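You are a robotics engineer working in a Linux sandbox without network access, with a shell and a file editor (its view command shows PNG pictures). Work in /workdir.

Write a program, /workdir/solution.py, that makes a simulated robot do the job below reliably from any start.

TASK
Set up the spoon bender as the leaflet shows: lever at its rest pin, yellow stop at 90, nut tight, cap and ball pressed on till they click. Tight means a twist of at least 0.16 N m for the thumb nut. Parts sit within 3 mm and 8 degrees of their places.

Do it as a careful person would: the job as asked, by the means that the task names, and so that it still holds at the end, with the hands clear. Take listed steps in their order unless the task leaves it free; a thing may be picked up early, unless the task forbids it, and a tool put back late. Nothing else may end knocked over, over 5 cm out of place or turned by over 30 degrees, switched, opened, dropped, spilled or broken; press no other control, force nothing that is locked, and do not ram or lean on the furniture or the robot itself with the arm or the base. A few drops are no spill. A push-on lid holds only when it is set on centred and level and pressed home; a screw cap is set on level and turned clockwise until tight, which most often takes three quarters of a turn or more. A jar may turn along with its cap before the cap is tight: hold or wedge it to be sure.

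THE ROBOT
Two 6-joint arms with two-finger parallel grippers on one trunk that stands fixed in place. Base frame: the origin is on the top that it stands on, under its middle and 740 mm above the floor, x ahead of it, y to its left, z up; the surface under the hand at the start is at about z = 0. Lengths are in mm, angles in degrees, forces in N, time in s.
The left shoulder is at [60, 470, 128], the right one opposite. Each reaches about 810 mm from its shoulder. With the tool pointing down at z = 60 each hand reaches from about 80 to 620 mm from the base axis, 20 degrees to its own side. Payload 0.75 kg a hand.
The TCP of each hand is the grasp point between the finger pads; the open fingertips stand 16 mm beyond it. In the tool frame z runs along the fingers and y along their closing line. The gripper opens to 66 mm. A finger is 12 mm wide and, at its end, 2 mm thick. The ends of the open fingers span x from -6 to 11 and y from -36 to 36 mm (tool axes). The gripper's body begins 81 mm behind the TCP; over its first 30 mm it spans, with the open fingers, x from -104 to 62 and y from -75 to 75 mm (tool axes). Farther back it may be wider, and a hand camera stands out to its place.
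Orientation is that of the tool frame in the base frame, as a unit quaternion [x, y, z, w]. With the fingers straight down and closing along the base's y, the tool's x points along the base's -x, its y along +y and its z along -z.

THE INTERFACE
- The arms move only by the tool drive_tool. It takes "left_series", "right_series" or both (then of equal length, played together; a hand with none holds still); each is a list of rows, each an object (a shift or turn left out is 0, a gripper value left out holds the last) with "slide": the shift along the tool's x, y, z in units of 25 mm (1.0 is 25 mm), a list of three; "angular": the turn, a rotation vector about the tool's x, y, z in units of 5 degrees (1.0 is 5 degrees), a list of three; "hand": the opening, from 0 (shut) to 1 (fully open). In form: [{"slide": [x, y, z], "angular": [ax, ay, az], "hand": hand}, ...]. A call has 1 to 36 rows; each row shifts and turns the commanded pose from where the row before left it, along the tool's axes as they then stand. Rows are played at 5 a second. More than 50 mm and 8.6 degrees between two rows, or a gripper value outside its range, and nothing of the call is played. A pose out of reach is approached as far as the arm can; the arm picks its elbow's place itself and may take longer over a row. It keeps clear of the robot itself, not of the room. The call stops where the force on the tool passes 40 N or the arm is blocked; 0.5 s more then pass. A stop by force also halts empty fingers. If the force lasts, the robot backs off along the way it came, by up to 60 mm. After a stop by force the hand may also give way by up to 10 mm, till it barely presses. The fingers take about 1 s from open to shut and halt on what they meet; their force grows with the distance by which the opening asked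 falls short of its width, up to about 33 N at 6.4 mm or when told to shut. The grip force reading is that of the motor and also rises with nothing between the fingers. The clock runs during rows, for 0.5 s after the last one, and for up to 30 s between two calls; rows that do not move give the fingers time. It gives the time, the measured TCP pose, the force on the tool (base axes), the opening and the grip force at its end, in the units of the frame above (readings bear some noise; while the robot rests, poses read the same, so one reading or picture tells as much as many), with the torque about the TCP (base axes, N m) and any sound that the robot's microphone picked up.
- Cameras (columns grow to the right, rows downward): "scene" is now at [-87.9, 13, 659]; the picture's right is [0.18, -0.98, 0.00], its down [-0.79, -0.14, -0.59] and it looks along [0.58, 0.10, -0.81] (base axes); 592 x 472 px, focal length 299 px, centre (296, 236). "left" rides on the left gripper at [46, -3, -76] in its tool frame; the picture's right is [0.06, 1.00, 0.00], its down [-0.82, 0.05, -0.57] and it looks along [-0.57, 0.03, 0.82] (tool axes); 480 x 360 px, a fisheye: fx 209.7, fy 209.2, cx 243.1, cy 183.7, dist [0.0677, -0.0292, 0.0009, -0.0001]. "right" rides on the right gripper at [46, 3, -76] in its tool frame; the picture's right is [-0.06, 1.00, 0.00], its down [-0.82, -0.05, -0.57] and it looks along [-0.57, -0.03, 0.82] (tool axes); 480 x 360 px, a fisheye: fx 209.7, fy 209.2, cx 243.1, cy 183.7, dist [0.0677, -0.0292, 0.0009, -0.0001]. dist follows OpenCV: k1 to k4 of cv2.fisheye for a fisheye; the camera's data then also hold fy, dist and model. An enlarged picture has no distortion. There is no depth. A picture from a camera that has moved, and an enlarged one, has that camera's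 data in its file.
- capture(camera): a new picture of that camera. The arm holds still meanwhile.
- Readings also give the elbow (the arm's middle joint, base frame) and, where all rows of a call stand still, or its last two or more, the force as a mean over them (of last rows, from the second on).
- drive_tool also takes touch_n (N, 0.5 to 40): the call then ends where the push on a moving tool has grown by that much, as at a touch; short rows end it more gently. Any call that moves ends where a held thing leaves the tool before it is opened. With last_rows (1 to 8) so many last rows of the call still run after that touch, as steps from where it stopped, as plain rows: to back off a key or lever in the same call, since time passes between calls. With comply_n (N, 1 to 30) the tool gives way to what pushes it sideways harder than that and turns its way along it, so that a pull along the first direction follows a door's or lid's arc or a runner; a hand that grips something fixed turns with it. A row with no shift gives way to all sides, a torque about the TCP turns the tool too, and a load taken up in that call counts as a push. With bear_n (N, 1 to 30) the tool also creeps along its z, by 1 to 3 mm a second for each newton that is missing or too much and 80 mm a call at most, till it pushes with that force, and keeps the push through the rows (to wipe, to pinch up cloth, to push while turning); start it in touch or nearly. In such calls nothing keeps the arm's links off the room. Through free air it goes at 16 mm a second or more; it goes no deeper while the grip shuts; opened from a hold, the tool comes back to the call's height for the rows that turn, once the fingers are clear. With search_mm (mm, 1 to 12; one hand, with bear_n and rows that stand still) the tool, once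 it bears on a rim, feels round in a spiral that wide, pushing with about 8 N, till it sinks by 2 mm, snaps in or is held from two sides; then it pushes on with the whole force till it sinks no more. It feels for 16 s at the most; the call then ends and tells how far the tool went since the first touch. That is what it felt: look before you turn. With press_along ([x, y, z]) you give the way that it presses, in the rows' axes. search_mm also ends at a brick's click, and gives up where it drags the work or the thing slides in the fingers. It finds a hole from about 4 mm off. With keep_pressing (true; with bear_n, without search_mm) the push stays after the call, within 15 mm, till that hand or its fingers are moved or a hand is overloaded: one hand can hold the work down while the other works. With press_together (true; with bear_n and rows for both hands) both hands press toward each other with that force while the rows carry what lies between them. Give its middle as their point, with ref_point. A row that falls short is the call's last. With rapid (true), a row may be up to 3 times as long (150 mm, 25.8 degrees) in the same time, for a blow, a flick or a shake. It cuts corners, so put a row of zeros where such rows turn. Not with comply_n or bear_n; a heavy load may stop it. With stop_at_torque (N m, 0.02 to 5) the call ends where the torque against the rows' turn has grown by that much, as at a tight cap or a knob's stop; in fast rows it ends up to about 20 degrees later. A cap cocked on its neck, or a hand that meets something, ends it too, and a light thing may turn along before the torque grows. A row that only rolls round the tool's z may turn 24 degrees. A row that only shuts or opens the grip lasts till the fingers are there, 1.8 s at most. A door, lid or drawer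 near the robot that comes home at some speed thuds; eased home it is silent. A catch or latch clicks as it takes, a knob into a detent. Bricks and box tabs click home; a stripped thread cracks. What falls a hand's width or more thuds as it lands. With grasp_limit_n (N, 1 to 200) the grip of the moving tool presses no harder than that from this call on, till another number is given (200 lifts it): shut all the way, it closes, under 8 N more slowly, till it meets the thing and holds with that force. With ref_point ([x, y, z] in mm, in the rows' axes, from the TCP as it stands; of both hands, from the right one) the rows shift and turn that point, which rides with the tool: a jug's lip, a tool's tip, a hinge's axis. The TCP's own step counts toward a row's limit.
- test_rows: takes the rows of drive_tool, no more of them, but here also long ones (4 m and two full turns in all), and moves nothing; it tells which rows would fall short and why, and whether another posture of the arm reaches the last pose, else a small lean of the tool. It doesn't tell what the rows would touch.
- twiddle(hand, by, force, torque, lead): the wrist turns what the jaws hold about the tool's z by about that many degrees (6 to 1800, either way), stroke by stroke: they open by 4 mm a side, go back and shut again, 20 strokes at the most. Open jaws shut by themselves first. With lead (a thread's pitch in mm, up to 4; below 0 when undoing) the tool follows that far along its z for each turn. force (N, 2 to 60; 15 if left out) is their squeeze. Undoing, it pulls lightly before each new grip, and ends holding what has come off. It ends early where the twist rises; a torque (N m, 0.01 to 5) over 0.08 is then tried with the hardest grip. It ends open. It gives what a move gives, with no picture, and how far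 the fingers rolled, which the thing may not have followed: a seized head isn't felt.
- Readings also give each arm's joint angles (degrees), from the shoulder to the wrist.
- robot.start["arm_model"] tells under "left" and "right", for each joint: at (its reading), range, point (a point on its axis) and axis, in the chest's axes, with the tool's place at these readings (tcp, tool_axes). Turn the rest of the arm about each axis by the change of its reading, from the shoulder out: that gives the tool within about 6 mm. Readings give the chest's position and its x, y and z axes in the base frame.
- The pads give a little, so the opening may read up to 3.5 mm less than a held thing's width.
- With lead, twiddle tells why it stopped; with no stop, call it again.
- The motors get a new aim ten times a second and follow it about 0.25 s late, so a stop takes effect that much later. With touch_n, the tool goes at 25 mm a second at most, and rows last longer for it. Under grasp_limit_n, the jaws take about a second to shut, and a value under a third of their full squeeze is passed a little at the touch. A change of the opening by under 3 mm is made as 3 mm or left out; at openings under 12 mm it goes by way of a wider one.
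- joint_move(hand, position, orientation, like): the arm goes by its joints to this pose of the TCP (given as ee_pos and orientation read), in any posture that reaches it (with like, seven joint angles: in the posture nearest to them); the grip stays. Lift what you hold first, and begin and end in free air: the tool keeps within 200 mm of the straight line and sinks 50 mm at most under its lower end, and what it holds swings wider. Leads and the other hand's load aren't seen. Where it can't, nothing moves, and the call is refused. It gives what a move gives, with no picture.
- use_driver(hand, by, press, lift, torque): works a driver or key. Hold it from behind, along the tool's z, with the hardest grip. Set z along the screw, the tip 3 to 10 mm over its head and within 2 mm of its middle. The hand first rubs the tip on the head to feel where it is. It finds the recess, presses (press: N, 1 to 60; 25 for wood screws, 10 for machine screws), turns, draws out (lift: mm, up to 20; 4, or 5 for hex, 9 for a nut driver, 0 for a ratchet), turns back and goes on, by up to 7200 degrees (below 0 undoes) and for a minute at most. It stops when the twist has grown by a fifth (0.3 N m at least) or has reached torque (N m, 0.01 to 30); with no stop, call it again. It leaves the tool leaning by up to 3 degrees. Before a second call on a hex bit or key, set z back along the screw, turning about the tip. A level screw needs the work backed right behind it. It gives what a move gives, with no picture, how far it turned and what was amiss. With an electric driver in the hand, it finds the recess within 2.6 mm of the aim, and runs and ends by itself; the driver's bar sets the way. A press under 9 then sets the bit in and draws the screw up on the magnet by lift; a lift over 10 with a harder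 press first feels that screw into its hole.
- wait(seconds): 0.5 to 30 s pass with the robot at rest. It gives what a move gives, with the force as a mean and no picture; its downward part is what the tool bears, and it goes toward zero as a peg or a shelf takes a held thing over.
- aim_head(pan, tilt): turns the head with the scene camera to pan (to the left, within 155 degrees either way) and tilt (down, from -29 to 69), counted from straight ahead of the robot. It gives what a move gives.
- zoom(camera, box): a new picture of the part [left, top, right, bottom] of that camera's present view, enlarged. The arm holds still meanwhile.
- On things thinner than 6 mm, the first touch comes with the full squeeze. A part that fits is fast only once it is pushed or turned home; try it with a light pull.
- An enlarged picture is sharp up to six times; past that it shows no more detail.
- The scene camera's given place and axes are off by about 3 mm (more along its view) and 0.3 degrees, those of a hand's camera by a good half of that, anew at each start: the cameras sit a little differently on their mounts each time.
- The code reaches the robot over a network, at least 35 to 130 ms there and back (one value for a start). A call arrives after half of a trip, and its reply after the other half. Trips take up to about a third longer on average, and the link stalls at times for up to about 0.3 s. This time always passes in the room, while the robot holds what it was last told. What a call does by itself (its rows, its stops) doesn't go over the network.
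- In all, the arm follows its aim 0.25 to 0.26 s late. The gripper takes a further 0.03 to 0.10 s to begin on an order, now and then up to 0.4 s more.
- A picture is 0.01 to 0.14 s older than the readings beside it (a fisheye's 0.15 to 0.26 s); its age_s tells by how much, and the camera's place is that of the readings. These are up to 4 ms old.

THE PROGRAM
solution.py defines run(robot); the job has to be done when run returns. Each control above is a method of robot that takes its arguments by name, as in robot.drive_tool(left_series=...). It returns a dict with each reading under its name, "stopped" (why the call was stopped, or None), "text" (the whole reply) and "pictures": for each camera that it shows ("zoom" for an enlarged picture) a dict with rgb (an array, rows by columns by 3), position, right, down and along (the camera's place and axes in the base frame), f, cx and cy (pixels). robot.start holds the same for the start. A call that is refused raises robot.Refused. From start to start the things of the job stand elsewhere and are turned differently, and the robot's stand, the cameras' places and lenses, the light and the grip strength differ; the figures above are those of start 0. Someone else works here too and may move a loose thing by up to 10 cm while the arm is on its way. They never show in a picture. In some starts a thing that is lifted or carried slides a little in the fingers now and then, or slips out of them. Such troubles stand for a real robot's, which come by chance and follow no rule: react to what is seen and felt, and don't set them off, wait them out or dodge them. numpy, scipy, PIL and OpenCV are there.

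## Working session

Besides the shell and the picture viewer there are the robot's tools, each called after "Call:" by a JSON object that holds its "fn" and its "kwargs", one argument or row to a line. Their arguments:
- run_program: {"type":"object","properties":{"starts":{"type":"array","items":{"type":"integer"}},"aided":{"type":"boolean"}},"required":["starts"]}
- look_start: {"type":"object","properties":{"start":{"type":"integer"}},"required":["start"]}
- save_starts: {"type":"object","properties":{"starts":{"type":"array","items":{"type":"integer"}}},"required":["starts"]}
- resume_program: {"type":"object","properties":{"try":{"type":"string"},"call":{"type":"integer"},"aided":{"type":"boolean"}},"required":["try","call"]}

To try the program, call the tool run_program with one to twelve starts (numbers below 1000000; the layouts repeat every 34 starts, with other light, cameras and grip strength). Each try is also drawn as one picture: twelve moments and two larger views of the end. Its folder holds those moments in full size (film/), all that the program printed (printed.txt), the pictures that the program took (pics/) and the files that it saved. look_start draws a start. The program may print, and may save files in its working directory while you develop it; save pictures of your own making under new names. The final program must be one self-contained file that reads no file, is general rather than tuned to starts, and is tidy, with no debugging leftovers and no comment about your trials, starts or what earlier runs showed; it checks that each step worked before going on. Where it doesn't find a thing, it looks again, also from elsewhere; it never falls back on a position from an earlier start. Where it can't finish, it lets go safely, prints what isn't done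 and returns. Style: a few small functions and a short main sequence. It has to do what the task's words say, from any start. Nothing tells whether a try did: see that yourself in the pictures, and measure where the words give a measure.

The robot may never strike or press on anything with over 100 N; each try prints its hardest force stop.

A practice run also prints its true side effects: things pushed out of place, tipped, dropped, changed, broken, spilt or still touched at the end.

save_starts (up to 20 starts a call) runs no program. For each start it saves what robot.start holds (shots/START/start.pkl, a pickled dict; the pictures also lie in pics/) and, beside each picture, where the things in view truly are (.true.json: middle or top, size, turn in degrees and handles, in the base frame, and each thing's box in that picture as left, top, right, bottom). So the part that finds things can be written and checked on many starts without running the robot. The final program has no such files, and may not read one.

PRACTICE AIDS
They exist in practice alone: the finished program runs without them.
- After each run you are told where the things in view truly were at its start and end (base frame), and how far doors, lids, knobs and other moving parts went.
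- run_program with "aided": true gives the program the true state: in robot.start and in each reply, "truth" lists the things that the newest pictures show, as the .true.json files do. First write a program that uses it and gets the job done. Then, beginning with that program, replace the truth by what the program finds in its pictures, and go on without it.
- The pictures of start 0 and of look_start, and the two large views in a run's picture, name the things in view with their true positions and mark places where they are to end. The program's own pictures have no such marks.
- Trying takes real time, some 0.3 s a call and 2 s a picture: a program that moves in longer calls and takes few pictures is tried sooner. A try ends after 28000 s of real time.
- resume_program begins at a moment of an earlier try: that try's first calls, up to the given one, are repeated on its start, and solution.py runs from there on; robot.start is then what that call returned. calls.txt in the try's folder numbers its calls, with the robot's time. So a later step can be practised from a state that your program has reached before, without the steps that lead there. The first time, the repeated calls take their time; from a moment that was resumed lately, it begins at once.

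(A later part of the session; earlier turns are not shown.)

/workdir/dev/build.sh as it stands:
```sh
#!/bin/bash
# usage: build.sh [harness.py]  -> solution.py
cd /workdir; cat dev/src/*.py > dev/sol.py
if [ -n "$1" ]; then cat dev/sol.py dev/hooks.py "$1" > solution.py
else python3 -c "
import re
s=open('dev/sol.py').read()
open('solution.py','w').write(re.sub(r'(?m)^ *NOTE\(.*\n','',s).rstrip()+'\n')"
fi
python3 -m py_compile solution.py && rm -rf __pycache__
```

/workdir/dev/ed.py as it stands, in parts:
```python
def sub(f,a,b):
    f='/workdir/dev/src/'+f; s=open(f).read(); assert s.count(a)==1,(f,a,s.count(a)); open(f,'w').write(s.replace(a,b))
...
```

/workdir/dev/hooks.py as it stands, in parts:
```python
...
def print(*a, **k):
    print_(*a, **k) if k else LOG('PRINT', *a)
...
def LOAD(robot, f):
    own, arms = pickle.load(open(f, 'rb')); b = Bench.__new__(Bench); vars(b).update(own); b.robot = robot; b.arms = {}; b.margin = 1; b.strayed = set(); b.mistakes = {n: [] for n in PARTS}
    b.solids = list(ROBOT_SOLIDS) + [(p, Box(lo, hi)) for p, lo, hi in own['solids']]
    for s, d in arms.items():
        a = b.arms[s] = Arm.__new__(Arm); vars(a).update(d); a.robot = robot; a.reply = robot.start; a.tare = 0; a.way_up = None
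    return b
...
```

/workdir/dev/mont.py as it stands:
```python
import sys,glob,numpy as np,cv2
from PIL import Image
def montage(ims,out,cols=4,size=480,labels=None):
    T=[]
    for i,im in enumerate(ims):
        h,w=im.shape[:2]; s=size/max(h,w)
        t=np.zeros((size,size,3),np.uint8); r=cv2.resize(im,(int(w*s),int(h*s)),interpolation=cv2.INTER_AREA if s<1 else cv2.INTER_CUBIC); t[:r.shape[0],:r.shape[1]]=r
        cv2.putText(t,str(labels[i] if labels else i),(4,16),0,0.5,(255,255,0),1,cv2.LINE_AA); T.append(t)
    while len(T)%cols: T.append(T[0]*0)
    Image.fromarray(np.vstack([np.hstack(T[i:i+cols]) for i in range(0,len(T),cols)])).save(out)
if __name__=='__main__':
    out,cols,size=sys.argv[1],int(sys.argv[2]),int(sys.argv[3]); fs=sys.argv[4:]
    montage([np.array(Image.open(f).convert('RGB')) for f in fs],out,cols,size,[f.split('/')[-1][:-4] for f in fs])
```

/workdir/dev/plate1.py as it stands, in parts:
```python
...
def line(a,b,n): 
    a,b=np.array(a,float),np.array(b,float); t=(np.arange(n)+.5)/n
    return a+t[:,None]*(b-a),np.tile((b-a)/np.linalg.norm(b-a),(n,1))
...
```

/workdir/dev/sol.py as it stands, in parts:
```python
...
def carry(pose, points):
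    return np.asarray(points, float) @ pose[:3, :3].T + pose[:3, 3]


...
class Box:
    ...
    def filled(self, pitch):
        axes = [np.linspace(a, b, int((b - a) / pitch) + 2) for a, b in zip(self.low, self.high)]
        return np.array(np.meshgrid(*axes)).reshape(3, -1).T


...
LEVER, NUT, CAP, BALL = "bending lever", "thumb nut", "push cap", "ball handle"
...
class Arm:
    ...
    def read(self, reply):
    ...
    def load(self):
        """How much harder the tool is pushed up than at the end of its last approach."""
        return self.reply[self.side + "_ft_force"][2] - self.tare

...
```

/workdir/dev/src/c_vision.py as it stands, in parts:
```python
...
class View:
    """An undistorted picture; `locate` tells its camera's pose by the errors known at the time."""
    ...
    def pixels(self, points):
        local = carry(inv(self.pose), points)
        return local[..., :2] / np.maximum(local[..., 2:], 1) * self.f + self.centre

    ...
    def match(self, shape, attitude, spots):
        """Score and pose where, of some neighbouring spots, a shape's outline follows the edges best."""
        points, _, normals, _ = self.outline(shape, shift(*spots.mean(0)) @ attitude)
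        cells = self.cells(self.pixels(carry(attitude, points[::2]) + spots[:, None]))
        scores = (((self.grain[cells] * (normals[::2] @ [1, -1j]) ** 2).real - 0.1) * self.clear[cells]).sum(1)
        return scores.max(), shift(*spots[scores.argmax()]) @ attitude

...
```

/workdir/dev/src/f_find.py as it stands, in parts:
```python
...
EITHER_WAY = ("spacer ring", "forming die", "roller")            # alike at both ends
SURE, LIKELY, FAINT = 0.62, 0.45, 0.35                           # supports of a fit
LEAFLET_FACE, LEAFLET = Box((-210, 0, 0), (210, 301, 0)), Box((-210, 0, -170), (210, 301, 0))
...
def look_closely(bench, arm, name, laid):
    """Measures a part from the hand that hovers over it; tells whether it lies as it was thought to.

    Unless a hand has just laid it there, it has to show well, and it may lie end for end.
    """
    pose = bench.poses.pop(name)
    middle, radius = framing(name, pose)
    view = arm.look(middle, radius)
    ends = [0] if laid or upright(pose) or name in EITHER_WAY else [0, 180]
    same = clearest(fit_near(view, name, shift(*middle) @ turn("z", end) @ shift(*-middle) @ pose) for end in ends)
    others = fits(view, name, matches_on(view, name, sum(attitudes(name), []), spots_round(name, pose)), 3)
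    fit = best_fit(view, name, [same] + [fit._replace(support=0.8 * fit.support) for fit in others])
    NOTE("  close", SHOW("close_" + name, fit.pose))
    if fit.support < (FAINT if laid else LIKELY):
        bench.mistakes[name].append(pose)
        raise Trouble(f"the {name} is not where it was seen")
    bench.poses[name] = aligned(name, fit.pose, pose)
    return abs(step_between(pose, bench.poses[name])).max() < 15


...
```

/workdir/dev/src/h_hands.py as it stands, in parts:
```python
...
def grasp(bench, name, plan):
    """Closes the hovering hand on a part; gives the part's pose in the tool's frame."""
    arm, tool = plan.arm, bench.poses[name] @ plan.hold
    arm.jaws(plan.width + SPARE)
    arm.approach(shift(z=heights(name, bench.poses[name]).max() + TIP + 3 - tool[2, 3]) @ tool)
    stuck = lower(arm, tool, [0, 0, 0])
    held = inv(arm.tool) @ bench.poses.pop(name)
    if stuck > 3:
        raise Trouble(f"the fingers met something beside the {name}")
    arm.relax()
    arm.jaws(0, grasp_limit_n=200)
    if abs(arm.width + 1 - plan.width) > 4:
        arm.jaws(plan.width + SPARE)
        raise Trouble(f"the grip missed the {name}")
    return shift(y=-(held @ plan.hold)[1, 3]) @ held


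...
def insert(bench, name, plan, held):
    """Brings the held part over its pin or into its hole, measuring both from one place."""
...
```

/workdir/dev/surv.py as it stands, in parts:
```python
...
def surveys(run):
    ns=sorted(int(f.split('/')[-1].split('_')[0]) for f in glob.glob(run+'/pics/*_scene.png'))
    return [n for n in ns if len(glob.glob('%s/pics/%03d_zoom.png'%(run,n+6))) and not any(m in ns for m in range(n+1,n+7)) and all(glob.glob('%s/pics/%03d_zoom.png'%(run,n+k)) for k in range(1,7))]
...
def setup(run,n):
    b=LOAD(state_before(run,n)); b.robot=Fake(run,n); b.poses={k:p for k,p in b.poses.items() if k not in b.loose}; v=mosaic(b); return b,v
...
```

View /workdir/view/m.png

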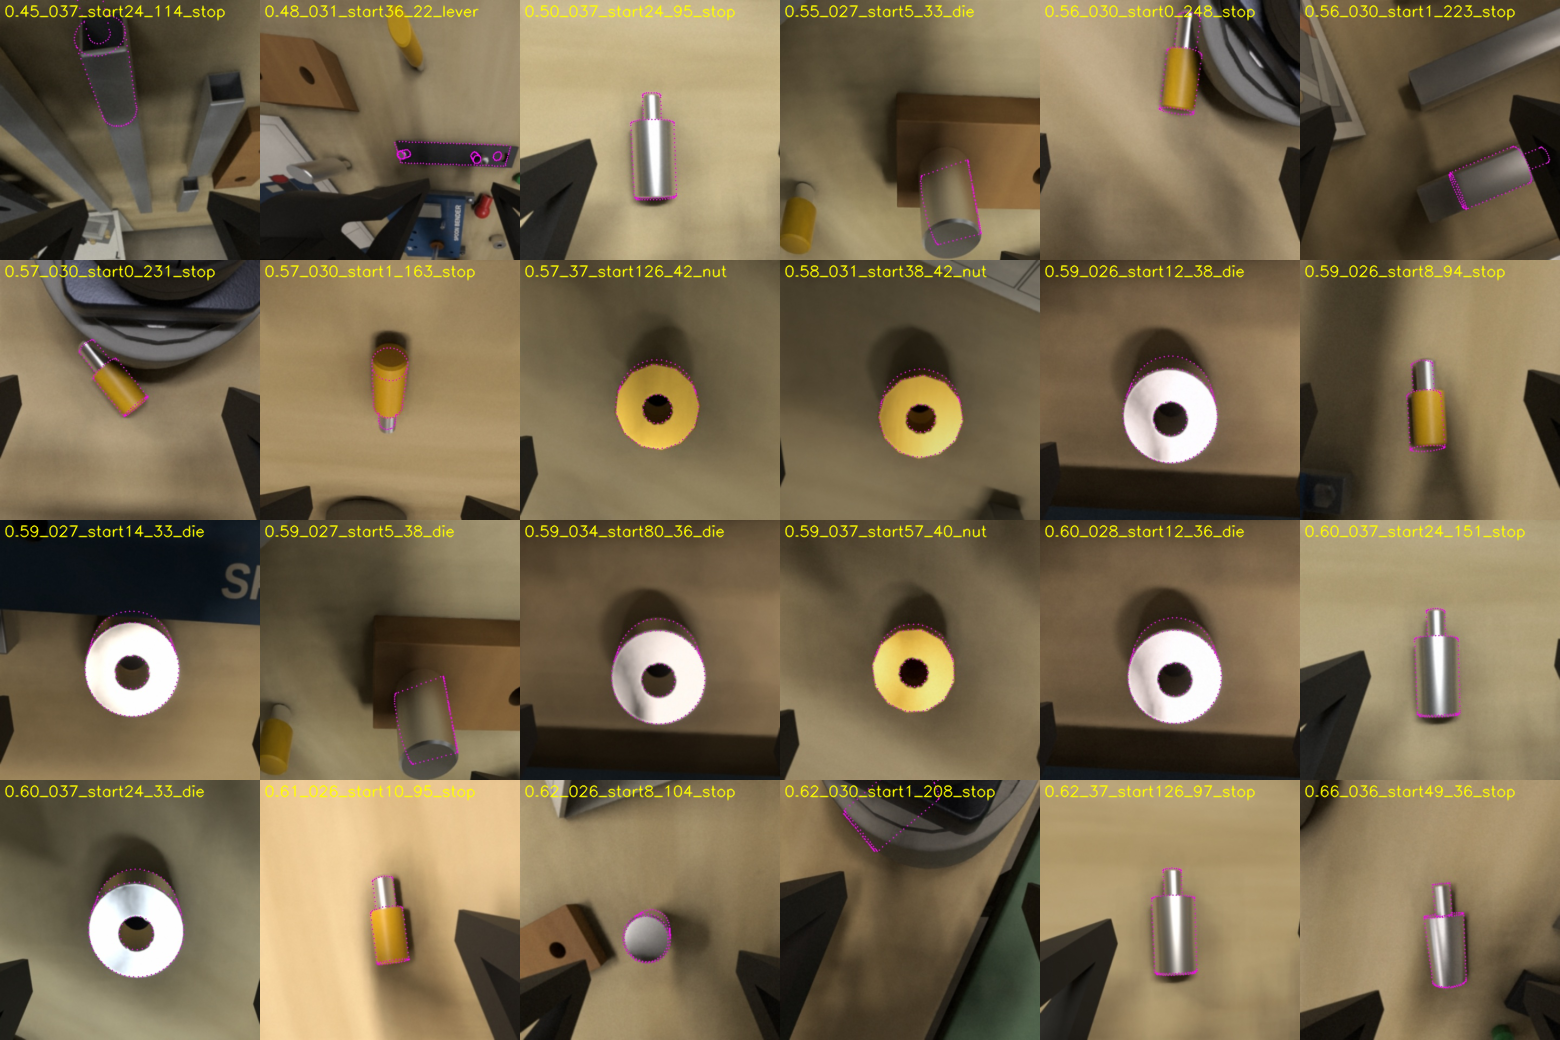

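```bash
cd /workdir; python3 - <<'EOF'
import glob,re,collections,numpy as np
D=collections.defaultdict(list)
for r in sorted(glob.glob('runs/03[1-7]*/log.txt')):
    L=open(r).read().split('\n')
    for i,l in enumerate(L[:-1]):
        if l.startswith('=='): name=re.match(r'== (.*) \d+ t',l).group(1)
        m=re.match(r' take (\w+) w ([\d.]+)',l)
        if m and L[i+1].strip().startswith('held v'): D[name,float(m.group(2))].append(float(L[i+1].split()[-1])-float(m.group(2)))
for k,v in D.items(): print(k,len(v),np.round(np.percentile(v,[0,5,50,95,100]),1))
EOF
```

```text
('spacer ring', 34.0) 18 [-2.  -2.  -1.4 -1.  -1. ]
('bending lever', 10.0) 20 [-0.7 -0.7 -0.5 -0.3 -0.3]
('forming die', 36.0) 17 [-1.7 -1.4 -0.7 -0.5 -0.5]
('thumb nut', 30.5) 17 [-0.4 -0.3  0.1  0.6  0.7]
('roller', 26.0) 17 [-1.6 -1.6 -1.2 -1.  -1. ]
('push cap', 18.0) 27 [-1.5 -1.4 -1.2 -1.  -0.9]
('ball handle', 33.0) 37 [-4.  -3.8 -2.9 -1.8 -1.7]
('angle stop', 16.0) 31 [-1.4 -1.4 -1.3 -1.  -1. ]
('tall stop', 24.0) 48 [-1.6 -1.3 -0.9 -0.8 -0.6]
('tall stop', 26.0) 5 [-1.6 -1.6 -1.3 -1.  -1. ]
('tall stop', 36.0) 4 [-1.6 -1.6 -1.2 -0.6 -0.6]
```

```bash
cd /workdir; export OMP_NUM_THREADS=1 OPENBLAS_NUM_THREADS=1
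python3 - <<'EOF'
import sys; sys.path.insert(0,'dev')
from ed import *
f='f_find.py'
sub(f,'SURE, LIKELY, FAINT = 0.62, 0.45, 0.35                           # supports of a fit','SURE, CLEAR, LIKELY, FAINT = 0.62, 0.5, 0.45, 0.35               # supports of a fit')
sub(f,'(FAINT if laid else LIKELY)','(FAINT if laid else CLEAR)')
sub('h_hands.py','if abs(arm.width + 1 - plan.width) > 4:','if abs(arm.width + 1 - plan.width) > (4 if name == BALL else 3):')
EOF
dev/build.sh; python3 dev/lint.py; cat dev/survall.py | head -20; timeout 550 python3 dev/survall.py 037_start57 037_start58 037_start92 2>&1 | tail -20; cat dev/drops.py
```

```text
unused def run
undefined set() lines 1502
"""first surveys of runs against the truth: python3 dev/survall.py RUN..."""
import os
from surv import *
for run in sys.argv[1:]:
    s=int(run.split('start')[-1]); n=surveys(run)[0]
    try: t=json.load(open('/workdir/shots/%d/pics/000_scene.true.json'%s))
    except FileNotFoundError: continue
    t=t['things'] if isinstance(t,dict) else t; t={x['name']:x for x in t}
    b,v=setup(run,n); out=[]; t0=time.time()
    for name in TINTS:
        f=find_part(b,v,name)
        if f.pose is None: out.append(name.split()[0][:4]+' none'); continue
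        if f.support>float(os.environ.get('TH',0.45)): b.poses[name]=f.pose
        c=carry(f.pose,[71.5,0,22] if name==LEVER else [0,0,PARTS[name].height/2]); e=norm(c-t[name]['centre']) if name in t else -1
        out.append('%s %.2f%s'%(name.split()[0][:4],f.support,' e%.0f!!'%e if e>14 or e<0 or abs(lean(f.pose[:3,2])-t[name]['tilt'])>12 else ''))
    print(run[-11:],' | '.join(out),'t%.0f'%(time.time()-t0))
Traceback (most recent call last):
  File "/workdir/dev/survall.py", line 5, in <module>
    s=int(run.split('start')[-1]); n=surveys(run)[0]
                                     ~~~~~~~~~~~~^^^
IndexError: list index out of range
_dropped=set(); _rng=np.random.default_rng(int(abs(time.time()))%1000)
@wrap('take')
def _(old,b,name,plan):
    if name in _dropped: return old(b,name,plan)
    _dropped.add(name); arm=plan.arm; how=_rng.integers(3)
    held=grasp(b,name,plan); arm.clicked=False; arm.slide(HOVER*UP,pace=15)
    if how==1: arm.swing(arm.way_up[1])
    if how==2: draw_in(arm); arm.swing(*route(arm,plan.goal@plan.hold)[:2]); arm.way_up=None
    LOG('PRINT INJECT',how,arm.tool[:3,3].round())
    arm.jaws(arm.width+4); arm.jaws(0); raise Trouble('injected drop')
@wrap('scout')
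def _(old,b,name):
    old(b,name); p=b.poses.get(name); LOG('PRINT scout',None if p is None else (p[:3,3].round(),round(lean(p[:3,2]))))
```

```bash
cd /workdir; dev/build.sh dev/drops.py
```

```text
(no output)
```

Call:
{"fn": "run_program", "kwargs": {
  "starts": [24,55,56,59,37],
  "aided": true
}}

```text
start 24: the program ran to its end; ended at 2077 s after 1139 calls; force stops 0; side effects: bender nut was dropped, not set down; bender back stop was dropped, not set down; bender lever was dropped, not set down; bender spacer was dropped, not set down; picture: runs/039_start24/film.png
truly, at the start (base frame, mm): spacer ring middle [372.0, 490.0, 4.0], turned 83.0 degrees; bending lever middle [181.0, -32.0, 22.0], turned 18.0 degrees; forming die middle [252.0, 427.0, 12.0], turned 179.0 degrees; roller middle [310.0, 370.0, 12.0], turned 121.0 degrees; tall stop middle [342.0, -53.0, 12.0], turned -1.0 degrees; angle stop middle [320.0, -119.0, 25.0], turned -93.0 degrees; thumb nut middle [404.0, 391.0, 12.0], turned 8.0 degrees; push cap middle [189.0, -134.0, 8.0], turned 54.0 degrees; ball handle middle [417.0, 99.0, 15.0], turned 60.0 degrees; leaflet middle [574.0, -490.0, 133.0], turned -90.0 degrees; long tube middle [330.0, -290.0, 10.0], turned 0.0 degrees; clamp bar middle [320.0, -690.0, 6.0], turned -90.0 degrees; long tube middle [350.0, -230.0, 10.0], turned 0.0 degrees; locating stop middle [392.0, -757.0, 29.0], turned -90.0 degrees; locating stop middle [448.0, -757.0, 29.0], turned -90.0 degrees; short tube middle [430.0, -170.0, 10.0], turned 0.0 degrees
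truly, at the end (base frame, mm): spacer ring middle [275.0, 180.0, 34.0], turned 32.0 degrees; bending lever middle [275.0, 108.0, 60.0], turned -91.0 degrees; forming die middle [275.0, 180.0, 60.0], turned -160.0 degrees; roller middle [275.0, 143.0, 60.0], turned -166.0 degrees; tall stop middle [239.0, 222.0, 43.0], turned -170.0 degrees; angle stop middle [336.0, 202.0, 35.0], turned 65.0 degrees; thumb nut middle [275.0, 180.0, 85.0], turned -104.0 degrees; push cap middle [275.0, 143.0, 81.0], turned -131.0 degrees; ball handle middle [274.0, 35.0, 73.0], turned 133.0 degrees; long tube middle [330.0, -290.0, 10.0], turned 0.0 degrees; leaflet middle [574.0, -490.0, 133.0], turned -90.0 degrees; long tube middle [350.0, -230.0, 10.0], turned 0.0 degrees; clamp bar middle [320.0, -690.0, 6.0], turned -90.0 degrees; short tube middle [310.0, -170.0, 10.0], turned 0.0 degrees; short tube middle [430.0, -170.0, 10.0], turned 0.0 degrees; leaflet middle [575.0, 186.0, 133.0], turned -87.0 degrees

start 55: the program ran to its end; ended at 2073 s after 1230 calls; force stops 0; side effects: none; picture: runs/039_start55/film.png
truly, at the start (base frame, mm): spacer ring middle [303.0, 311.0, 4.0], turned -115.0 degrees; bending lever middle [348.0, -48.0, 22.0], turned 2.0 degrees; forming die middle [275.0, 406.0, 12.0], turned -25.0 degrees; roller middle [193.0, 67.0, 12.0], turned -42.0 degrees; tall stop middle [532.0, -179.0, 29.0], turned -7.0 degrees; angle stop middle [339.0, -97.0, 21.0], turned 120.0 degrees; thumb nut middle [171.0, 258.0, 12.0], turned 0.0 degrees; push cap middle [271.0, -167.0, 8.0], turned -62.0 degrees; ball handle middle [177.0, -35.0, 15.0], turned -159.0 degrees; leaflet middle [574.0, -540.0, 133.0], turned -90.0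 degrees; long tube middle [330.0, -340.0, 10.0], turned 0.0 degrees; long tube middle [350.0, -280.0, 10.0], turned 0.0 degrees; short tube middle [430.0, -220.0, 10.0], turned 0.0 degrees; short tube middle [310.0, -220.0, 10.0], turned 0.0 degrees; clamp bar middle [320.0, -740.0, 6.0], turned -90.0 degrees; locating stop middle [392.0, -807.0, 29.0], turned -90.0 degrees
truly, at the end (base frame, mm): spacer ring middle [275.0, 130.0, 34.0], turned 116.0 degrees; bending lever middle [275.0, 58.0, 60.0], turned -90.0 degrees; forming die middle [275.0, 130.0, 60.0], turned 153.0 degrees; roller middle [275.0, 93.0, 60.0], turned 160.0 degrees; tall stop middle [239.0, 172.0, 43.0], turned -151.0 degrees; angle stop middle [336.0, 152.0, 35.0], turned -169.0 degrees; thumb nut middle [275.0, 130.0, 85.0], turned -16.0 degrees; push cap middle [275.0, 93.0, 81.0], turned -57.0 degrees; ball handle middle [275.0, -15.0, 73.0], turned 118.0 degrees; long tube middle [330.0, -340.0, 10.0], turned 0.0 degrees; long tube middle [350.0, -280.0, 10.0], turned 0.0 degrees; short tube middle [310.0, -220.0, 10.0], turned 0.0 degrees; leaflet middle [574.0, -540.0, 133.0], turned -90.0 degrees; short tube middle [430.0, -220.0, 10.0], turned 0.0 degrees; short stop rack middle [410.0, -140.0, 10.0], turned -90.0 degrees; clamp bar middle [320.0, -740.0, 6.0], turned -90.0 degrees

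start 56: the program ran to its end; ended at 1575 s after 532 calls; force stops 0; side effects: none; picture: runs/039_start56/film.png
truly, at the start (base frame, mm): spacer ring middle [219.0, 467.0, 4.0], turned 14.0 degrees; bending lever middle [295.0, -10.0, 22.0], turned -1.0 degrees; forming die middle [393.0, 401.0, 12.0], turned 77.0 degrees; roller middle [414.0, 332.0, 12.0], turned 97.0 degrees; tall stop middle [498.0, -61.0, 33.0], turned -57.0 degrees; angle stop middle [300.0, -89.0, 21.0], turned -12.0 degrees; thumb nut middle [156.0, 319.0, 12.0], turned -94.0 degrees; push cap middle [266.0, -126.0, 8.0], turned 18.0 degrees; ball handle middle [191.0, 76.0, 15.0], turned -162.0 degrees; leaflet middle [624.0, -490.0, 133.0], turned -90.0 degrees; long tube middle [380.0, -290.0, 10.0], turned 0.0 degrees; clamp bar middle [370.0, -690.0, 6.0], turned -90.0 degrees; long tube middle [400.0, -230.0, 10.0], turned 0.0 degrees; locating stop middle [442.0, -757.0, 29.0], turned -90.0 degrees; locating stop middle [498.0, -757.0, 29.0], turned -90.0 degrees; short tube middle [360.0, -170.0, 10.0], turned 0.0 degrees
truly, at the end (base frame, mm): spacer ring middle [325.0, 180.0, 34.0], turned -105.0 degrees; bending lever middle [354.0, 72.0, 45.0], turned -119.0 degrees; forming die middle [393.0, 401.0, 12.0], turned 77.0 degrees; roller middle [414.0, 332.0, 12.0], turned 97.0 degrees; tall stop middle [498.0, -61.0, 33.0], turned -57.0 degrees; angle stop middle [300.0, -89.0, 21.0], turned -12.0 degrees; thumb nut middle [156.0, 319.0, 12.0], turned -94.0 degrees; push cap middle [266.0, -126.0, 8.0], turned 18.0 degrees; ball handle middle [191.0, 76.0, 15.0], turned -162.0 degrees; long tube middle [380.0, -290.0, 10.0], turned 0.0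 degrees; long tube middle [400.0, -230.0, 10.0], turned 0.0 degrees; clamp bar middle [370.0, -690.0, 6.0], turned -90.0 degrees; leaflet middle [624.0, -490.0, 133.0], turned -90.0 degrees; short tube middle [360.0, -170.0, 10.0], turned 0.0 degrees; short tube middle [480.0, -170.0, 10.0], turned 0.0 degrees; locating stop middle [442.0, -757.0, 29.0], turned -90.0 degrees

start 59: the program ran to its end; ended at 2649 s after 1303 calls; force stops 0; side effects: bender nut was dropped, not set down; bender spacer was dropped, not set down; bender lever was dropped, not set down; picture: runs/039_start59/film.png
truly, at the start (base frame, mm): spacer ring middle [172.0, 239.0, 4.0], turned -164.0 degrees; bending lever middle [325.0, -68.0, 22.0], turned 1.0 degrees; forming die middle [372.0, 289.0, 12.0], turned -117.0 degrees; roller middle [397.0, 433.0, 12.0], turned -116.0 degrees; tall stop middle [457.0, -156.0, 33.0], turned -93.0 degrees; angle stop middle [342.0, -169.0, 21.0], turned -128.0 degrees; thumb nut middle [300.0, 288.0, 12.0], turned 92.0 degrees; push cap middle [73.0, -39.0, 8.0], turned -97.0 degrees; ball handle middle [106.0, 92.0, 15.0], turned 129.0 degrees; leaflet middle [574.0, -540.0, 133.0], turned -90.0 degrees; long tube middle [330.0, -340.0, 10.0], turned 0.0 degrees; long tube middle [350.0, -280.0, 10.0], turned 0.0 degrees; short tube middle [430.0, -220.0, 10.0], turned 0.0 degrees; short tube middle [310.0, -220.0, 10.0], turned 0.0 degrees; clamp bar middle [320.0, -740.0, 6.0], turned -90.0 degrees; short stop rack middle [432.0, -155.0, 10.0], turned -93.0 degrees
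truly, at the end (base frame, mm): spacer ring middle [275.0, 130.0, 34.0], turned 2.0 degrees; bending lever middle [276.0, 58.0, 60.0], turned -90.0 degrees; forming die middle [275.0, 130.0, 60.0], turned 168.0 degrees; roller middle [276.0, 92.0, 60.0], turned 74.0 degrees; tall stop middle [457.0, -156.0, 33.0], turned -93.0 degrees; angle stop middle [342.0, -169.0, 21.0], turned -128.0 degrees; thumb nut middle [275.0, 130.0, 85.0], turned -170.0 degrees; push cap middle [275.0, 93.0, 81.0], turned 178.0 degrees; ball handle middle [53.0, 25.0, 15.0], turned 35.0 degrees; long tube middle [330.0, -340.0, 10.0], turned 0.0 degrees; long tube middle [350.0, -280.0, 10.0], turned 0.0 degrees; short tube middle [310.0, -220.0, 10.0], turned 0.0 degrees; leaflet middle [574.0, -540.0, 133.0], turned -90.0 degrees; short tube middle [430.0, -220.0, 10.0], turned 0.0 degrees; clamp bar middle [320.0, -740.0, 6.0], turned -90.0 degrees; short stop rack middle [432.0, -155.0, 10.0], turned -93.0 degrees

start 37: the program ran to its end; ended at 1711 s after 867 calls; force stops 0; side effects: bender spacer was dropped, not set down; bender lever was dropped, not set down; bender nut was dropped, not set down; picture: runs/039_start37/film.png
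truly, at the start (base frame, mm): spacer ring middle [445.0, 306.0, 4.0], turned -50.0 degrees; bending lever middle [364.0, 2.0, 22.0], turned -1.0 degrees; forming die middle [216.0, 433.0, 12.0], turned 117.0 degrees; roller middle [447.0, 116.0, 12.0], turned -93.0 degrees; tall stop middle [559.0, -155.0, 29.0], turned 151.0 degrees; angle stop middle [454.0, -49.0, 21.0], turned 27.0 degrees; thumb nut middle [246.0, 333.0, 12.0], turned -44.0 degrees; push cap middle [364.0, -74.0, 8.0], turned 104.0 degrees; ball handle middle [251.0, -85.0, 15.0], turned 136.0 degrees; leaflet middle [624.0, -490.0, 133.0], turned -90.0 degrees; long tube middle [380.0, -290.0, 10.0], turned 0.0 degrees; clamp bar middle [370.0, -690.0, 6.0], turned -90.0 degrees; long tube middle [400.0, -230.0, 10.0], turned 0.0 degrees; locating stop middle [442.0, -757.0, 29.0], turned -90.0 degrees; locating stop middle [498.0, -757.0, 29.0], turned -90.0 degrees; short tube middle [360.0, -170.0, 10.0], turned 0.0 degrees
truly, at the end (base frame, mm): spacer ring middle [325.0, 180.0, 34.0], turned -156.0 degrees; bending lever middle [325.0, 108.0, 60.0], turned -91.0 degrees; forming die middle [325.0, 180.0, 60.0], turned -106.0 degrees; roller middle [455.0, 44.0, 13.0], turned -55.0 degrees; tall stop middle [559.0, -155.0, 29.0], turned 151.0 degrees; angle stop middle [454.0, -49.0, 21.0], turned 27.0 degrees; thumb nut middle [325.0, 180.0, 85.0], turned -135.0 degrees; push cap middle [364.0, -74.0, 8.0], turned 104.0 degrees; ball handle middle [251.0, -85.0, 15.0], turned 135.0 degrees; long tube middle [380.0, -290.0, 10.0], turned 0.0 degrees; long tube middle [400.0, -230.0, 10.0], turned 0.0 degrees; leaflet middle [624.0, -490.0, 133.0], turned -90.0 degrees; clamp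 bar middle [370.0, -690.0, 6.0], turned -90.0 degrees; short tube middle [360.0, -170.0, 10.0], turned 0.0 degrees; short tube middle [480.0, -170.0, 10.0], turned 0.0 degrees; locating stop middle [442.0, -757.0, 29.0], turned -90.0 degrees
```

```bash
cd /workdir; python3 dev/sum.py 039 > /tmp/s39.txt; awk '/#####/{p=($2!~/start24|start55/)} p' /tmp/s39.txt | cut -c1-260 | grep -v "^spacer\|^forming\|^thumb\|^push" | head -90
```

```text
##### 039_start37
bending lever 0 @242: !!INJECT 1 [337. -15. 177.] #141 thud !!injected drop
bending lever 1 @289: c(v28 0.26) z12.6 V[(lever,(306,-21,0,0))] <l 0/0> h2 h1 S31.3 #193 left went: [-3.6, 0.0, -0.7] S29.6~3 #194 left went: [1.0, 0.0, 0.4] S30.4~3 h1 S-0.2 z0.3 L5.69 L0.25 L-0.54
roller 0 @1106: !!INJECT 1 [481. 87. 182.] #633 thud !!injected drop
roller 1 @1138: L-0.51(0.15) L11.43(0.15) c(v84 0.39) z4.9 V[(roller,(467,50,13,91))] <l 100/18> !!fingers met something beside roller
roller 2 @1205: V[(roller,(467,50,13,91))] <l 100/18> !!fingers met something beside roller
roller 3 @1259: L-0.53 c(v92 0.30) z5.7~2 V[(roller,(448,35,13,89))] <l 85/16> !!fingers met something beside roller
roller 4 @1327: V[(roller,(467,50,13,91))] <l 100/18> !!fingers met something beside roller
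roller 5 @1383: L-0.46 c(v100 0.37) z0.8~3 V[(roller,(448,35,13,89))] <l 85/16> !!fingers met something beside roller
roller 6 @1454: V[(roller,(467,50,13,91))] <l 95/16> !!fingers met something beside roller
roller 7 @1513: L-0.58 c(v108 0.31) z18.4~2 V[(roller,(448,35,13,89))] <l 85/16> !!fingers met something beside roller
roller 8 @1585: V[(roller,(467,50,13,91))] <l 95/16> !!fingers met something beside roller
roller 9 @1642: L-0.58 c(v116 0.29) z11.8~2 V[(roller,(467,50,13,91))] <l 100/18> !!fingers met something beside roller !!Not done: roller, push cap, ball handle, angle stop, tall stop
##### 039_start56
bending lever 0 @230: !!INJECT 2 [329. 137. 175.] !!injected drop
bending lever 1 @278: c(v28 0.34) z30.0~2 V[] !!scout None !!bending lever is not found
bending lever 2 @358: V[] !!scout None !!bending lever is not found
bending lever 3 @490: c(v62 0.31) z9.9 V[] !!scout None !!bending lever is not found
bending lever 4 @638: V[] !!scout None !!bending lever is not found
bending lever 5 @772: c(v96 0.25) z1.7 V[] !!scout None !!bending lever is not found
bending lever 6 @918: V[] !!scout None !!bending lever is not found
bending lever 7 @1057: c(v130 0.34) z27.4 V[] !!scout None !!bending lever is not found
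bending lever 8 @1214: V[] !!scout None !!bending lever is not found
bending lever 9 @1351: c(v164 0.32) z28.1 V[] !!scout None !!bending lever is not found !!Not done: bending lever, forming die, thumb nut, roller, push cap, bal
##### 039_start59
bending lever 0 @236: !!INJECT 1 [286. -37. 168.] #138 thud !!injected drop
bending lever 1 @280: c(v28 0.27) z2.2~2 V[(lever,(250,-41,0,0))] <l 0/0> h0 h5 S43.8~3 #186 left went: [-1.2, 2.8, -43.6], : sank S-1.6 z0.5 L5.95 L-0.09
roller 0 @887: !!INJECT 1 [418. 435. 173.] #520 thud !!injected drop
roller 1 @923: L-0.21(0.25) L9.60(0.38) c(v75 0.47) z3.8 c(v77 0.42) !!roller is not where it was seen
roller 2 @949: V[(roller,(406,408,0,0))] <l 0/0> h1 L0.17 h1 S33.1 #571 left went: [0.3, 0.5, -32.8], : sank S0.1 L0.34 z1.0
ball handle 0 @1338: V[] !!scout (array([41., 41., 11.]), 80) #822 left hand out of reach, approached as far as arm can: "row 1 (row  !!a pose is out of reach
ball handle 1 @1474: L0.42 c(v127 0.30) z2.6~2 V[] !!scout (array([44., 44., 11.]), 81) <l 90/27> #877 left hand out of reach, approached as far as arm can: "row 1 (row  #880 left hand out of reach, approached as far as arm can: "row 1 (row  !!fingers met some
ball handle 2 @1625: V[(handle,(41,42,11,81))] <l 80/29> #895 left hand out of reach, approached as far as arm can: "row 2 (row  !!a pose is out of reach
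ball handle 3 @1676: L0.40 c(v149 0.18) z20.1~2 V[] !!scout (array([46., 38., 11.]), 80) <r 55/32> #952 right hand out of reach, approached as far as arm can: "row 1 (row #953 right hand out of reach, approached as far as arm can: "row 1 (row !!fingers met som
ball handle 4 @1731: V[] !!scout (array([46., 37., 11.]), 80) <r 47/41> #1007 right hand out of reach, approached as far as arm can: "row 1 (ro #1008 right hand out of reach, approached as far as arm can: "row 1 (ro !!fingers met something beside ball handle
ball handle 5 @1870: L0.40 c(v185 0.18) z18.3~2 V[] !!scout (array([48., 37., 11.]), 81) <r 47/41> #1067 right hand out of reach, approached as far as arm can: "row 1 (ro #1068 right hand out of reach, approached as far as arm can: "row 1 (ro !!fingers met som
ball handle 6 @2027: V[] !!scout (array([50., 34., 11.]), 81) <r 47/41> #1122 right hand out of reach, approached as far as arm can: "row 1 (ro #1123 right hand out of reach, approached as far as arm can: "row 1 (ro !!fingers met something beside ball handle
ball handle 7 @2146: L0.42 c(v221 0.28) z8.0~3 V[] !!scout (array([41., 42., 11.]), 81) <r 80/29> #1183 right hand out of reach, approached as far as arm can: "row 1 (ro !!fingers met something beside ball handle
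ball handle 8 @2278: V[] !!scout (array([49., 36., 11.]), 81) <r 47/41> #1237 right hand out of reach, approached as far as arm can: "row 1 (ro #1238 right hand out of reach, approached as far as arm can: "row 1 (ro !!fingers met something beside ball handle
ball handle 9 @2419: L0.34 c(v257 0.22) z16.1~2 V[] !!scout (array([47., 38., 11.]), 80) <r 68/17> #1296 right hand out of reach, approached as far as arm can: "row 1 (ro #1297 right hand out of reach, approached as far as arm can: "row 1 (ro !!fingers met som
```

```bash
cd /workdir; grep -A8 "== roller 2" runs/039_start37/log.txt | cut -c1-200; ls runs/039_start37/*.jpg | sed -n '/v08[5-9]/p;/v09[0-5]/p'; ls runs/039_start56/pics/*scene.png | head -5; python3 - <<'EOF'
import pickle,numpy as np
np.set_printoptions(suppress=True,precision=1,linewidth=200)
D=pickle.load(open('/workdir/runs/039_start37/drives.pkl','rb'))
for d in D:
    if 672<=d['n']<=700: print(d['n'],d['q'],d['aim']-d['q'],d['F'],d['w'],d['stop'])
EOF
python3 dev/mont.py view/m.png 3 480 $(ls runs/039_start37/v08[5-9]*.jpg runs/039_start37/v09[0-5]*roller.jpg | head -3) runs/039_start56/v028*.jpg runs/039_start56/v062*.jpg $(ls runs/039_start56/pics/*scene.png | tail -1)
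```

```text
== roller 2 t 1205.3
survey {'handle': (235, -71, 11, 81), 'cap': (367, -76, 0, 0), 'angle': (457, -51, -1, 0), 'roller': (467, 50, 13, 91), 'stop': (564, -156, -1, 0)} 17186
  close v91 sup 0.74
  moved [-2.66 -2.68  1.41] [ 1.29 -0.82  0.  ] 
 take left w 26 slant 100 tilt 18 to [162.92 -16.82  13.  ] 90
PRINT the fingers met something beside the roller
state 685 roller
== roller 3 t 1259.2
  lever -0.53 v93 sup 0.94
runs/039_start37/v085_lever.jpg
runs/039_start37/v088_close_roller.jpg
runs/039_start37/v091_close_roller.jpg
runs/039_start37/v092_close_roller.jpg
runs/039_start37/v092_lever.jpg
runs/039_start37/v093_lever.jpg
runs/039_start56/pics/000_scene.png
runs/039_start56/pics/004_scene.png
runs/039_start56/pics/037_scene.png
runs/039_start56/pics/078_scene.png
runs/039_start56/pics/176_scene.png
672 [-41.6  40.   58.2 -13.6  70.6 -72.5] [-0.2 -0.6  0.2 -0.4 -0.4  0.1] [1.0, -1.0, 2.2] 65.9 None
674 [-41.6  40.   58.5 -13.6  70.3 -72.5] [-0.2 -0.7 -0.1 -0.4 -0.1  0.1] [1.7, -1.3, 1.8] 37.1 None
675 [-43.   39.9  58.8 -14.4  71.6 -72.9] [-0.4 -2.1 -0.3 -0.3 -0.  -0.3] [7.6, -7.1, 0.3] 37.1 None
676 [-43.   39.8  60.3 -15.1  69.1 -72.3] [ 0.  -2.1 -0.1 -0.  -0.3  0.2] [7.9, -7.2, -0.2] 37.1 None
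677 [-42.3  39.8  61.8 -14.9  66.9 -71. ] [ 0.2 -1.4 -0.7 -0.1  0.1  0.3] [4.5, -5.4, 0.0] 37.1 None
678 [-42.   39.8  62.3 -15.   65.4 -70.1] [ 0.2 -0.5 -0.2 -0.3 -0.2  0.3] [0.5, -1.6, 1.9] 37.1 None
679 [-41.8  40.5  64.4 -15.4  62.9 -69.1] [ 0.2 -0.5 -0.2 -0.4 -0.1  0.3] [0.9, -0.8, 1.5] 37.1 None
680 [-41.8  40.7  64.8 -15.4  62.4 -68.9] [ 0.3 -0.4 -0.3 -0.4 -0.1  0.4] [0.3, -2.2, 1.6] 37.1 None
681 [-41.8  41.3  65.2 -15.7  61.2 -68.5] [ 0.3 -0.4 -0.2 -0.4 -0.1  0.4] [-0.7, 0.2, 4.0] 37.1 None
682 [-41.6  41.2  65.6 -16.2  60.8 -68.2] [ 0.2  0.2  0.3 -0.  -1.   0.5] [-1.9, 3.2, 15.7] 37.8 None
683 [-41.6  41.1  62.8 -15.2  66.1 -69.4] [ 0.1 -2.1 -1.  -0.1  0.1 -0.3] [-0.4, 0.3, -3.4] 37.1 None
684 [-41.3  -2.7  96.9  -1.   85.2 -72.5] [-0.3 -1.3  0.1  0.  -0.1 -0.4] [4.5, -3.4, 1.5] 37.1 None
685 [ -7.7 -20.5 108.6  -0.9  92.9   1.1] [ 0.3 -0.9 -0.1  0.1  0.   0.5] [3.7, -1.7, 1.4] 37.1 None
686 [ -49.1   13.    90.9   -0.7   77.  -138. ] [-0.4 -0.  -0.5 -0.  -0.1 -0.1] [0.1, 1.0, 1.5] 37.1 None
689 [ -50.    -0.4   97.7   -0.7   84.5 -138.8] [-0.4 -1.5 -0.2 -0.2  0.4 -0. ] [4.1, -4.2, 0.9] 37.1 None
690 [ -8.  -21.  108.3  -0.9  93.5   1.4] [ 0.5 -0.8 -0.1 -0.1 -0.   0.6] [2.5, -1.8, 1.8] 37.1 None
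698 [ -7.7 -21.2 108.7  -0.9  93.5   1.5] [ 0.3 -0.5 -0.4 -0.1 -0.1  0.5] [0.2, -1.2, 0.7] 65.9 None
699 [-43.2  39.   60.1  -8.1  67.8 -76.4] [ 0.  -0.6 -0.3 -0.1  0.2  0.3] [0.6, -1.0, 1.9] 65.9 None
```

View /workdir/view/m.png

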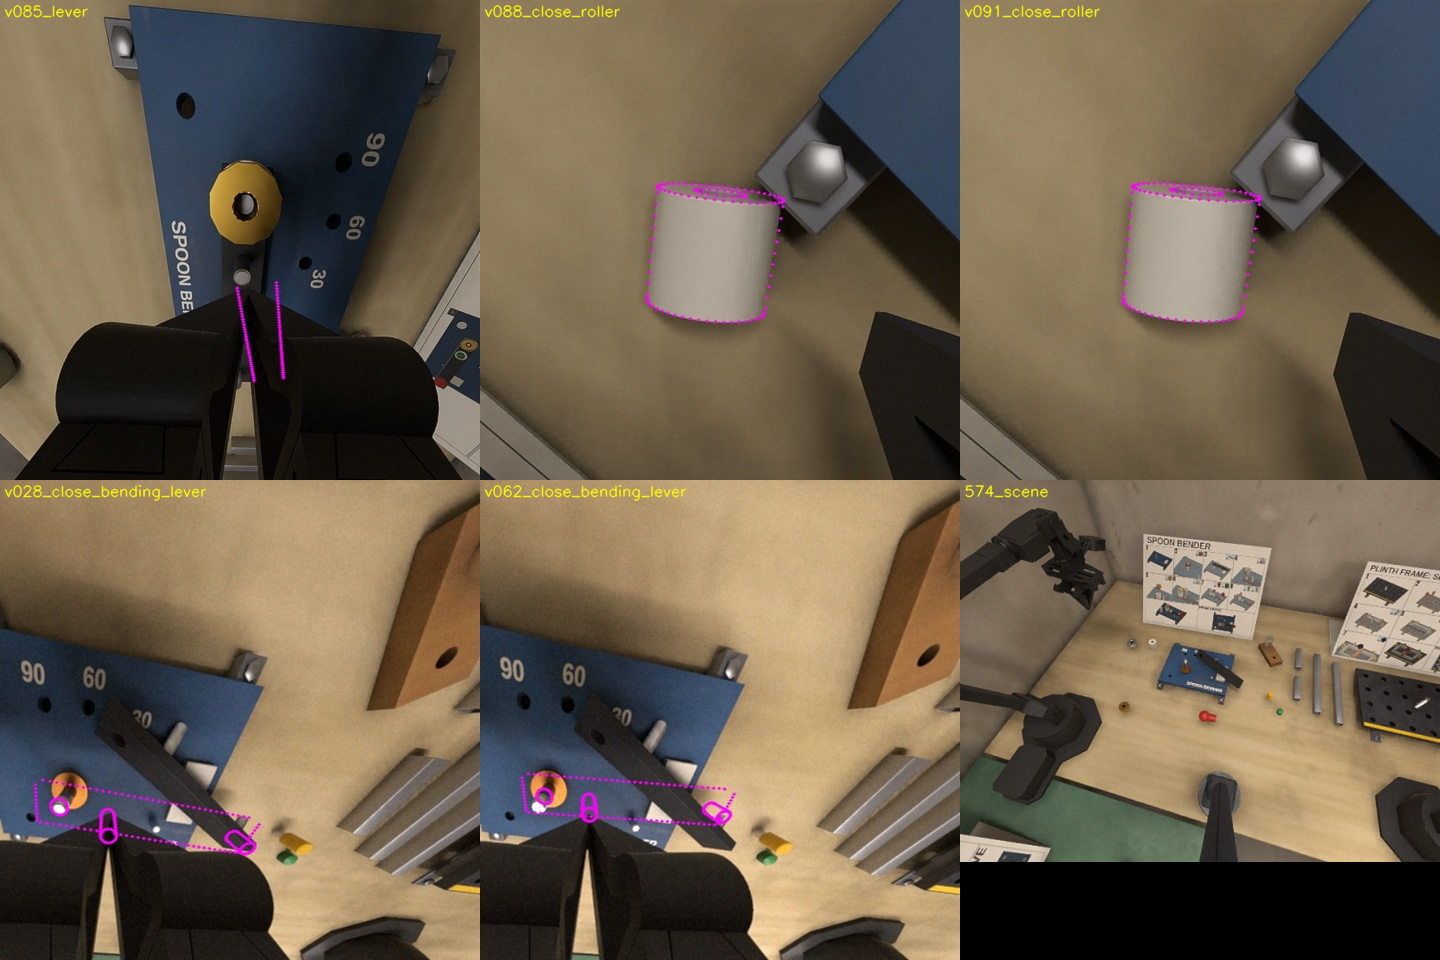

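```bash
cd /workdir; python3 - <<'EOF'
import glob,re,collections
n=0
for r in sorted(glob.glob('runs/0[23]*/log.txt')):
    t=open(r).read()
    if 'INJECT' in t or '== spacer ring' not in t or int(r[5:8])<22: continue
    n+=1; L=t.split('\n')
    for i,l in enumerate(L):
        if l.startswith('=='): name=re.match(r'== (.*) \d+ t',l).group(1)
        if l.startswith('PRINT') and ('slipped' in l or 'not in the hand' in l or 'should be in the hand' in l):
            key='angle' if name=='angle stop' else name.split()[-1]
            nxt=next((x for x in L[i:i+25] if x.startswith('survey')),'')
            m=re.search(r"'%s': \(([^)]*)\)"%key,nxt); thud=any('thud' in x for x in L[i-3:i])
            print(r[5:-8],name,'thud' if thud else '',m.group(1) if m else '?')
print(n,'runs')
EOF
```

```text
022_start1 tall stop  184, -8, 12, 90
022_start2 tall stop  651, -120, 12, 90
023_start3 tall stop  184, -7, 12, 90
026_start10 forming die  273, 495, 0, 0
026_start12 ball handle  171, 19, 11, 80
031_start36 bending lever  127, -96, 0, 0
034_start69 bending lever thud 241, -24, 0, 0
034_start70 thumb nut  217, 271, 0, 0
037_start54 tall stop  559, -174, -1, 0
037_start57 tall stop thud 177, -40, -1, 0
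037_start57 tall stop  175, -36, -1, 0
037_start58 angle stop  187, -55, -1, 0
40 runs
```

```bash
cd /workdir; export OMP_NUM_THREADS=1 OPENBLAS_NUM_THREADS=1; dev/build.sh
cat > /tmp/k.py <<'EOF'
import sys; sys.path.insert(0,'/workdir/dev')
from surv import *
run='/workdir/runs/039_start37'; b=LOAD(run+'/state_685.pkl'); ims=[]
F=[Box((x,y,-30),(x+20,y+20,-18)) for x in (-75,120) for y in (-80,95)]
def draw(v,pt,half):
    im=np.clip(v.rgb,0,255).astype(np.uint8).copy()
    for f in F:
        P=v.pixels(carry(b.plate,f.filled(100)))
        for i in range(8):
            for j in (1,2,4):
                if not i&j and abs(P).max()<3000: cv2.line(im,tuple(P[i].astype(int).tolist()),tuple(P[i|j].astype(int).tolist()),(255,0,255),1)
    return cv2.resize(cv2.getRectSubPix(im,(2*half,2*half),tuple(map(float,v.pixels(np.array(pt,float))))),(320,320),interpolation=cv2.INTER_CUBIC)
_,v=setup(run,surveys(run)[3])
for f in F: ims.append(draw(v,carry(b.plate,(f.low+f.high)/2),40))
for k,fs,h in ((88,[3],110),(85,[0,1],50),(93,[0],50)):
    d=pickle.load(open('%s/v%03d.pkl'%(run,k),'rb')); v=View(d['picture'],lambda:d['pose'])
    for i in fs: ims.append(draw(v,carry(b.plate,(F[i].low+F[i].high)/2),h))
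cv2.imwrite('view/a.png',np.vstack([np.hstack(ims[k:k+4]) for k in range(0,len(ims),4)])[...,::-1])
EOF
python3 /tmp/k.py
```

```text
(no output)
```

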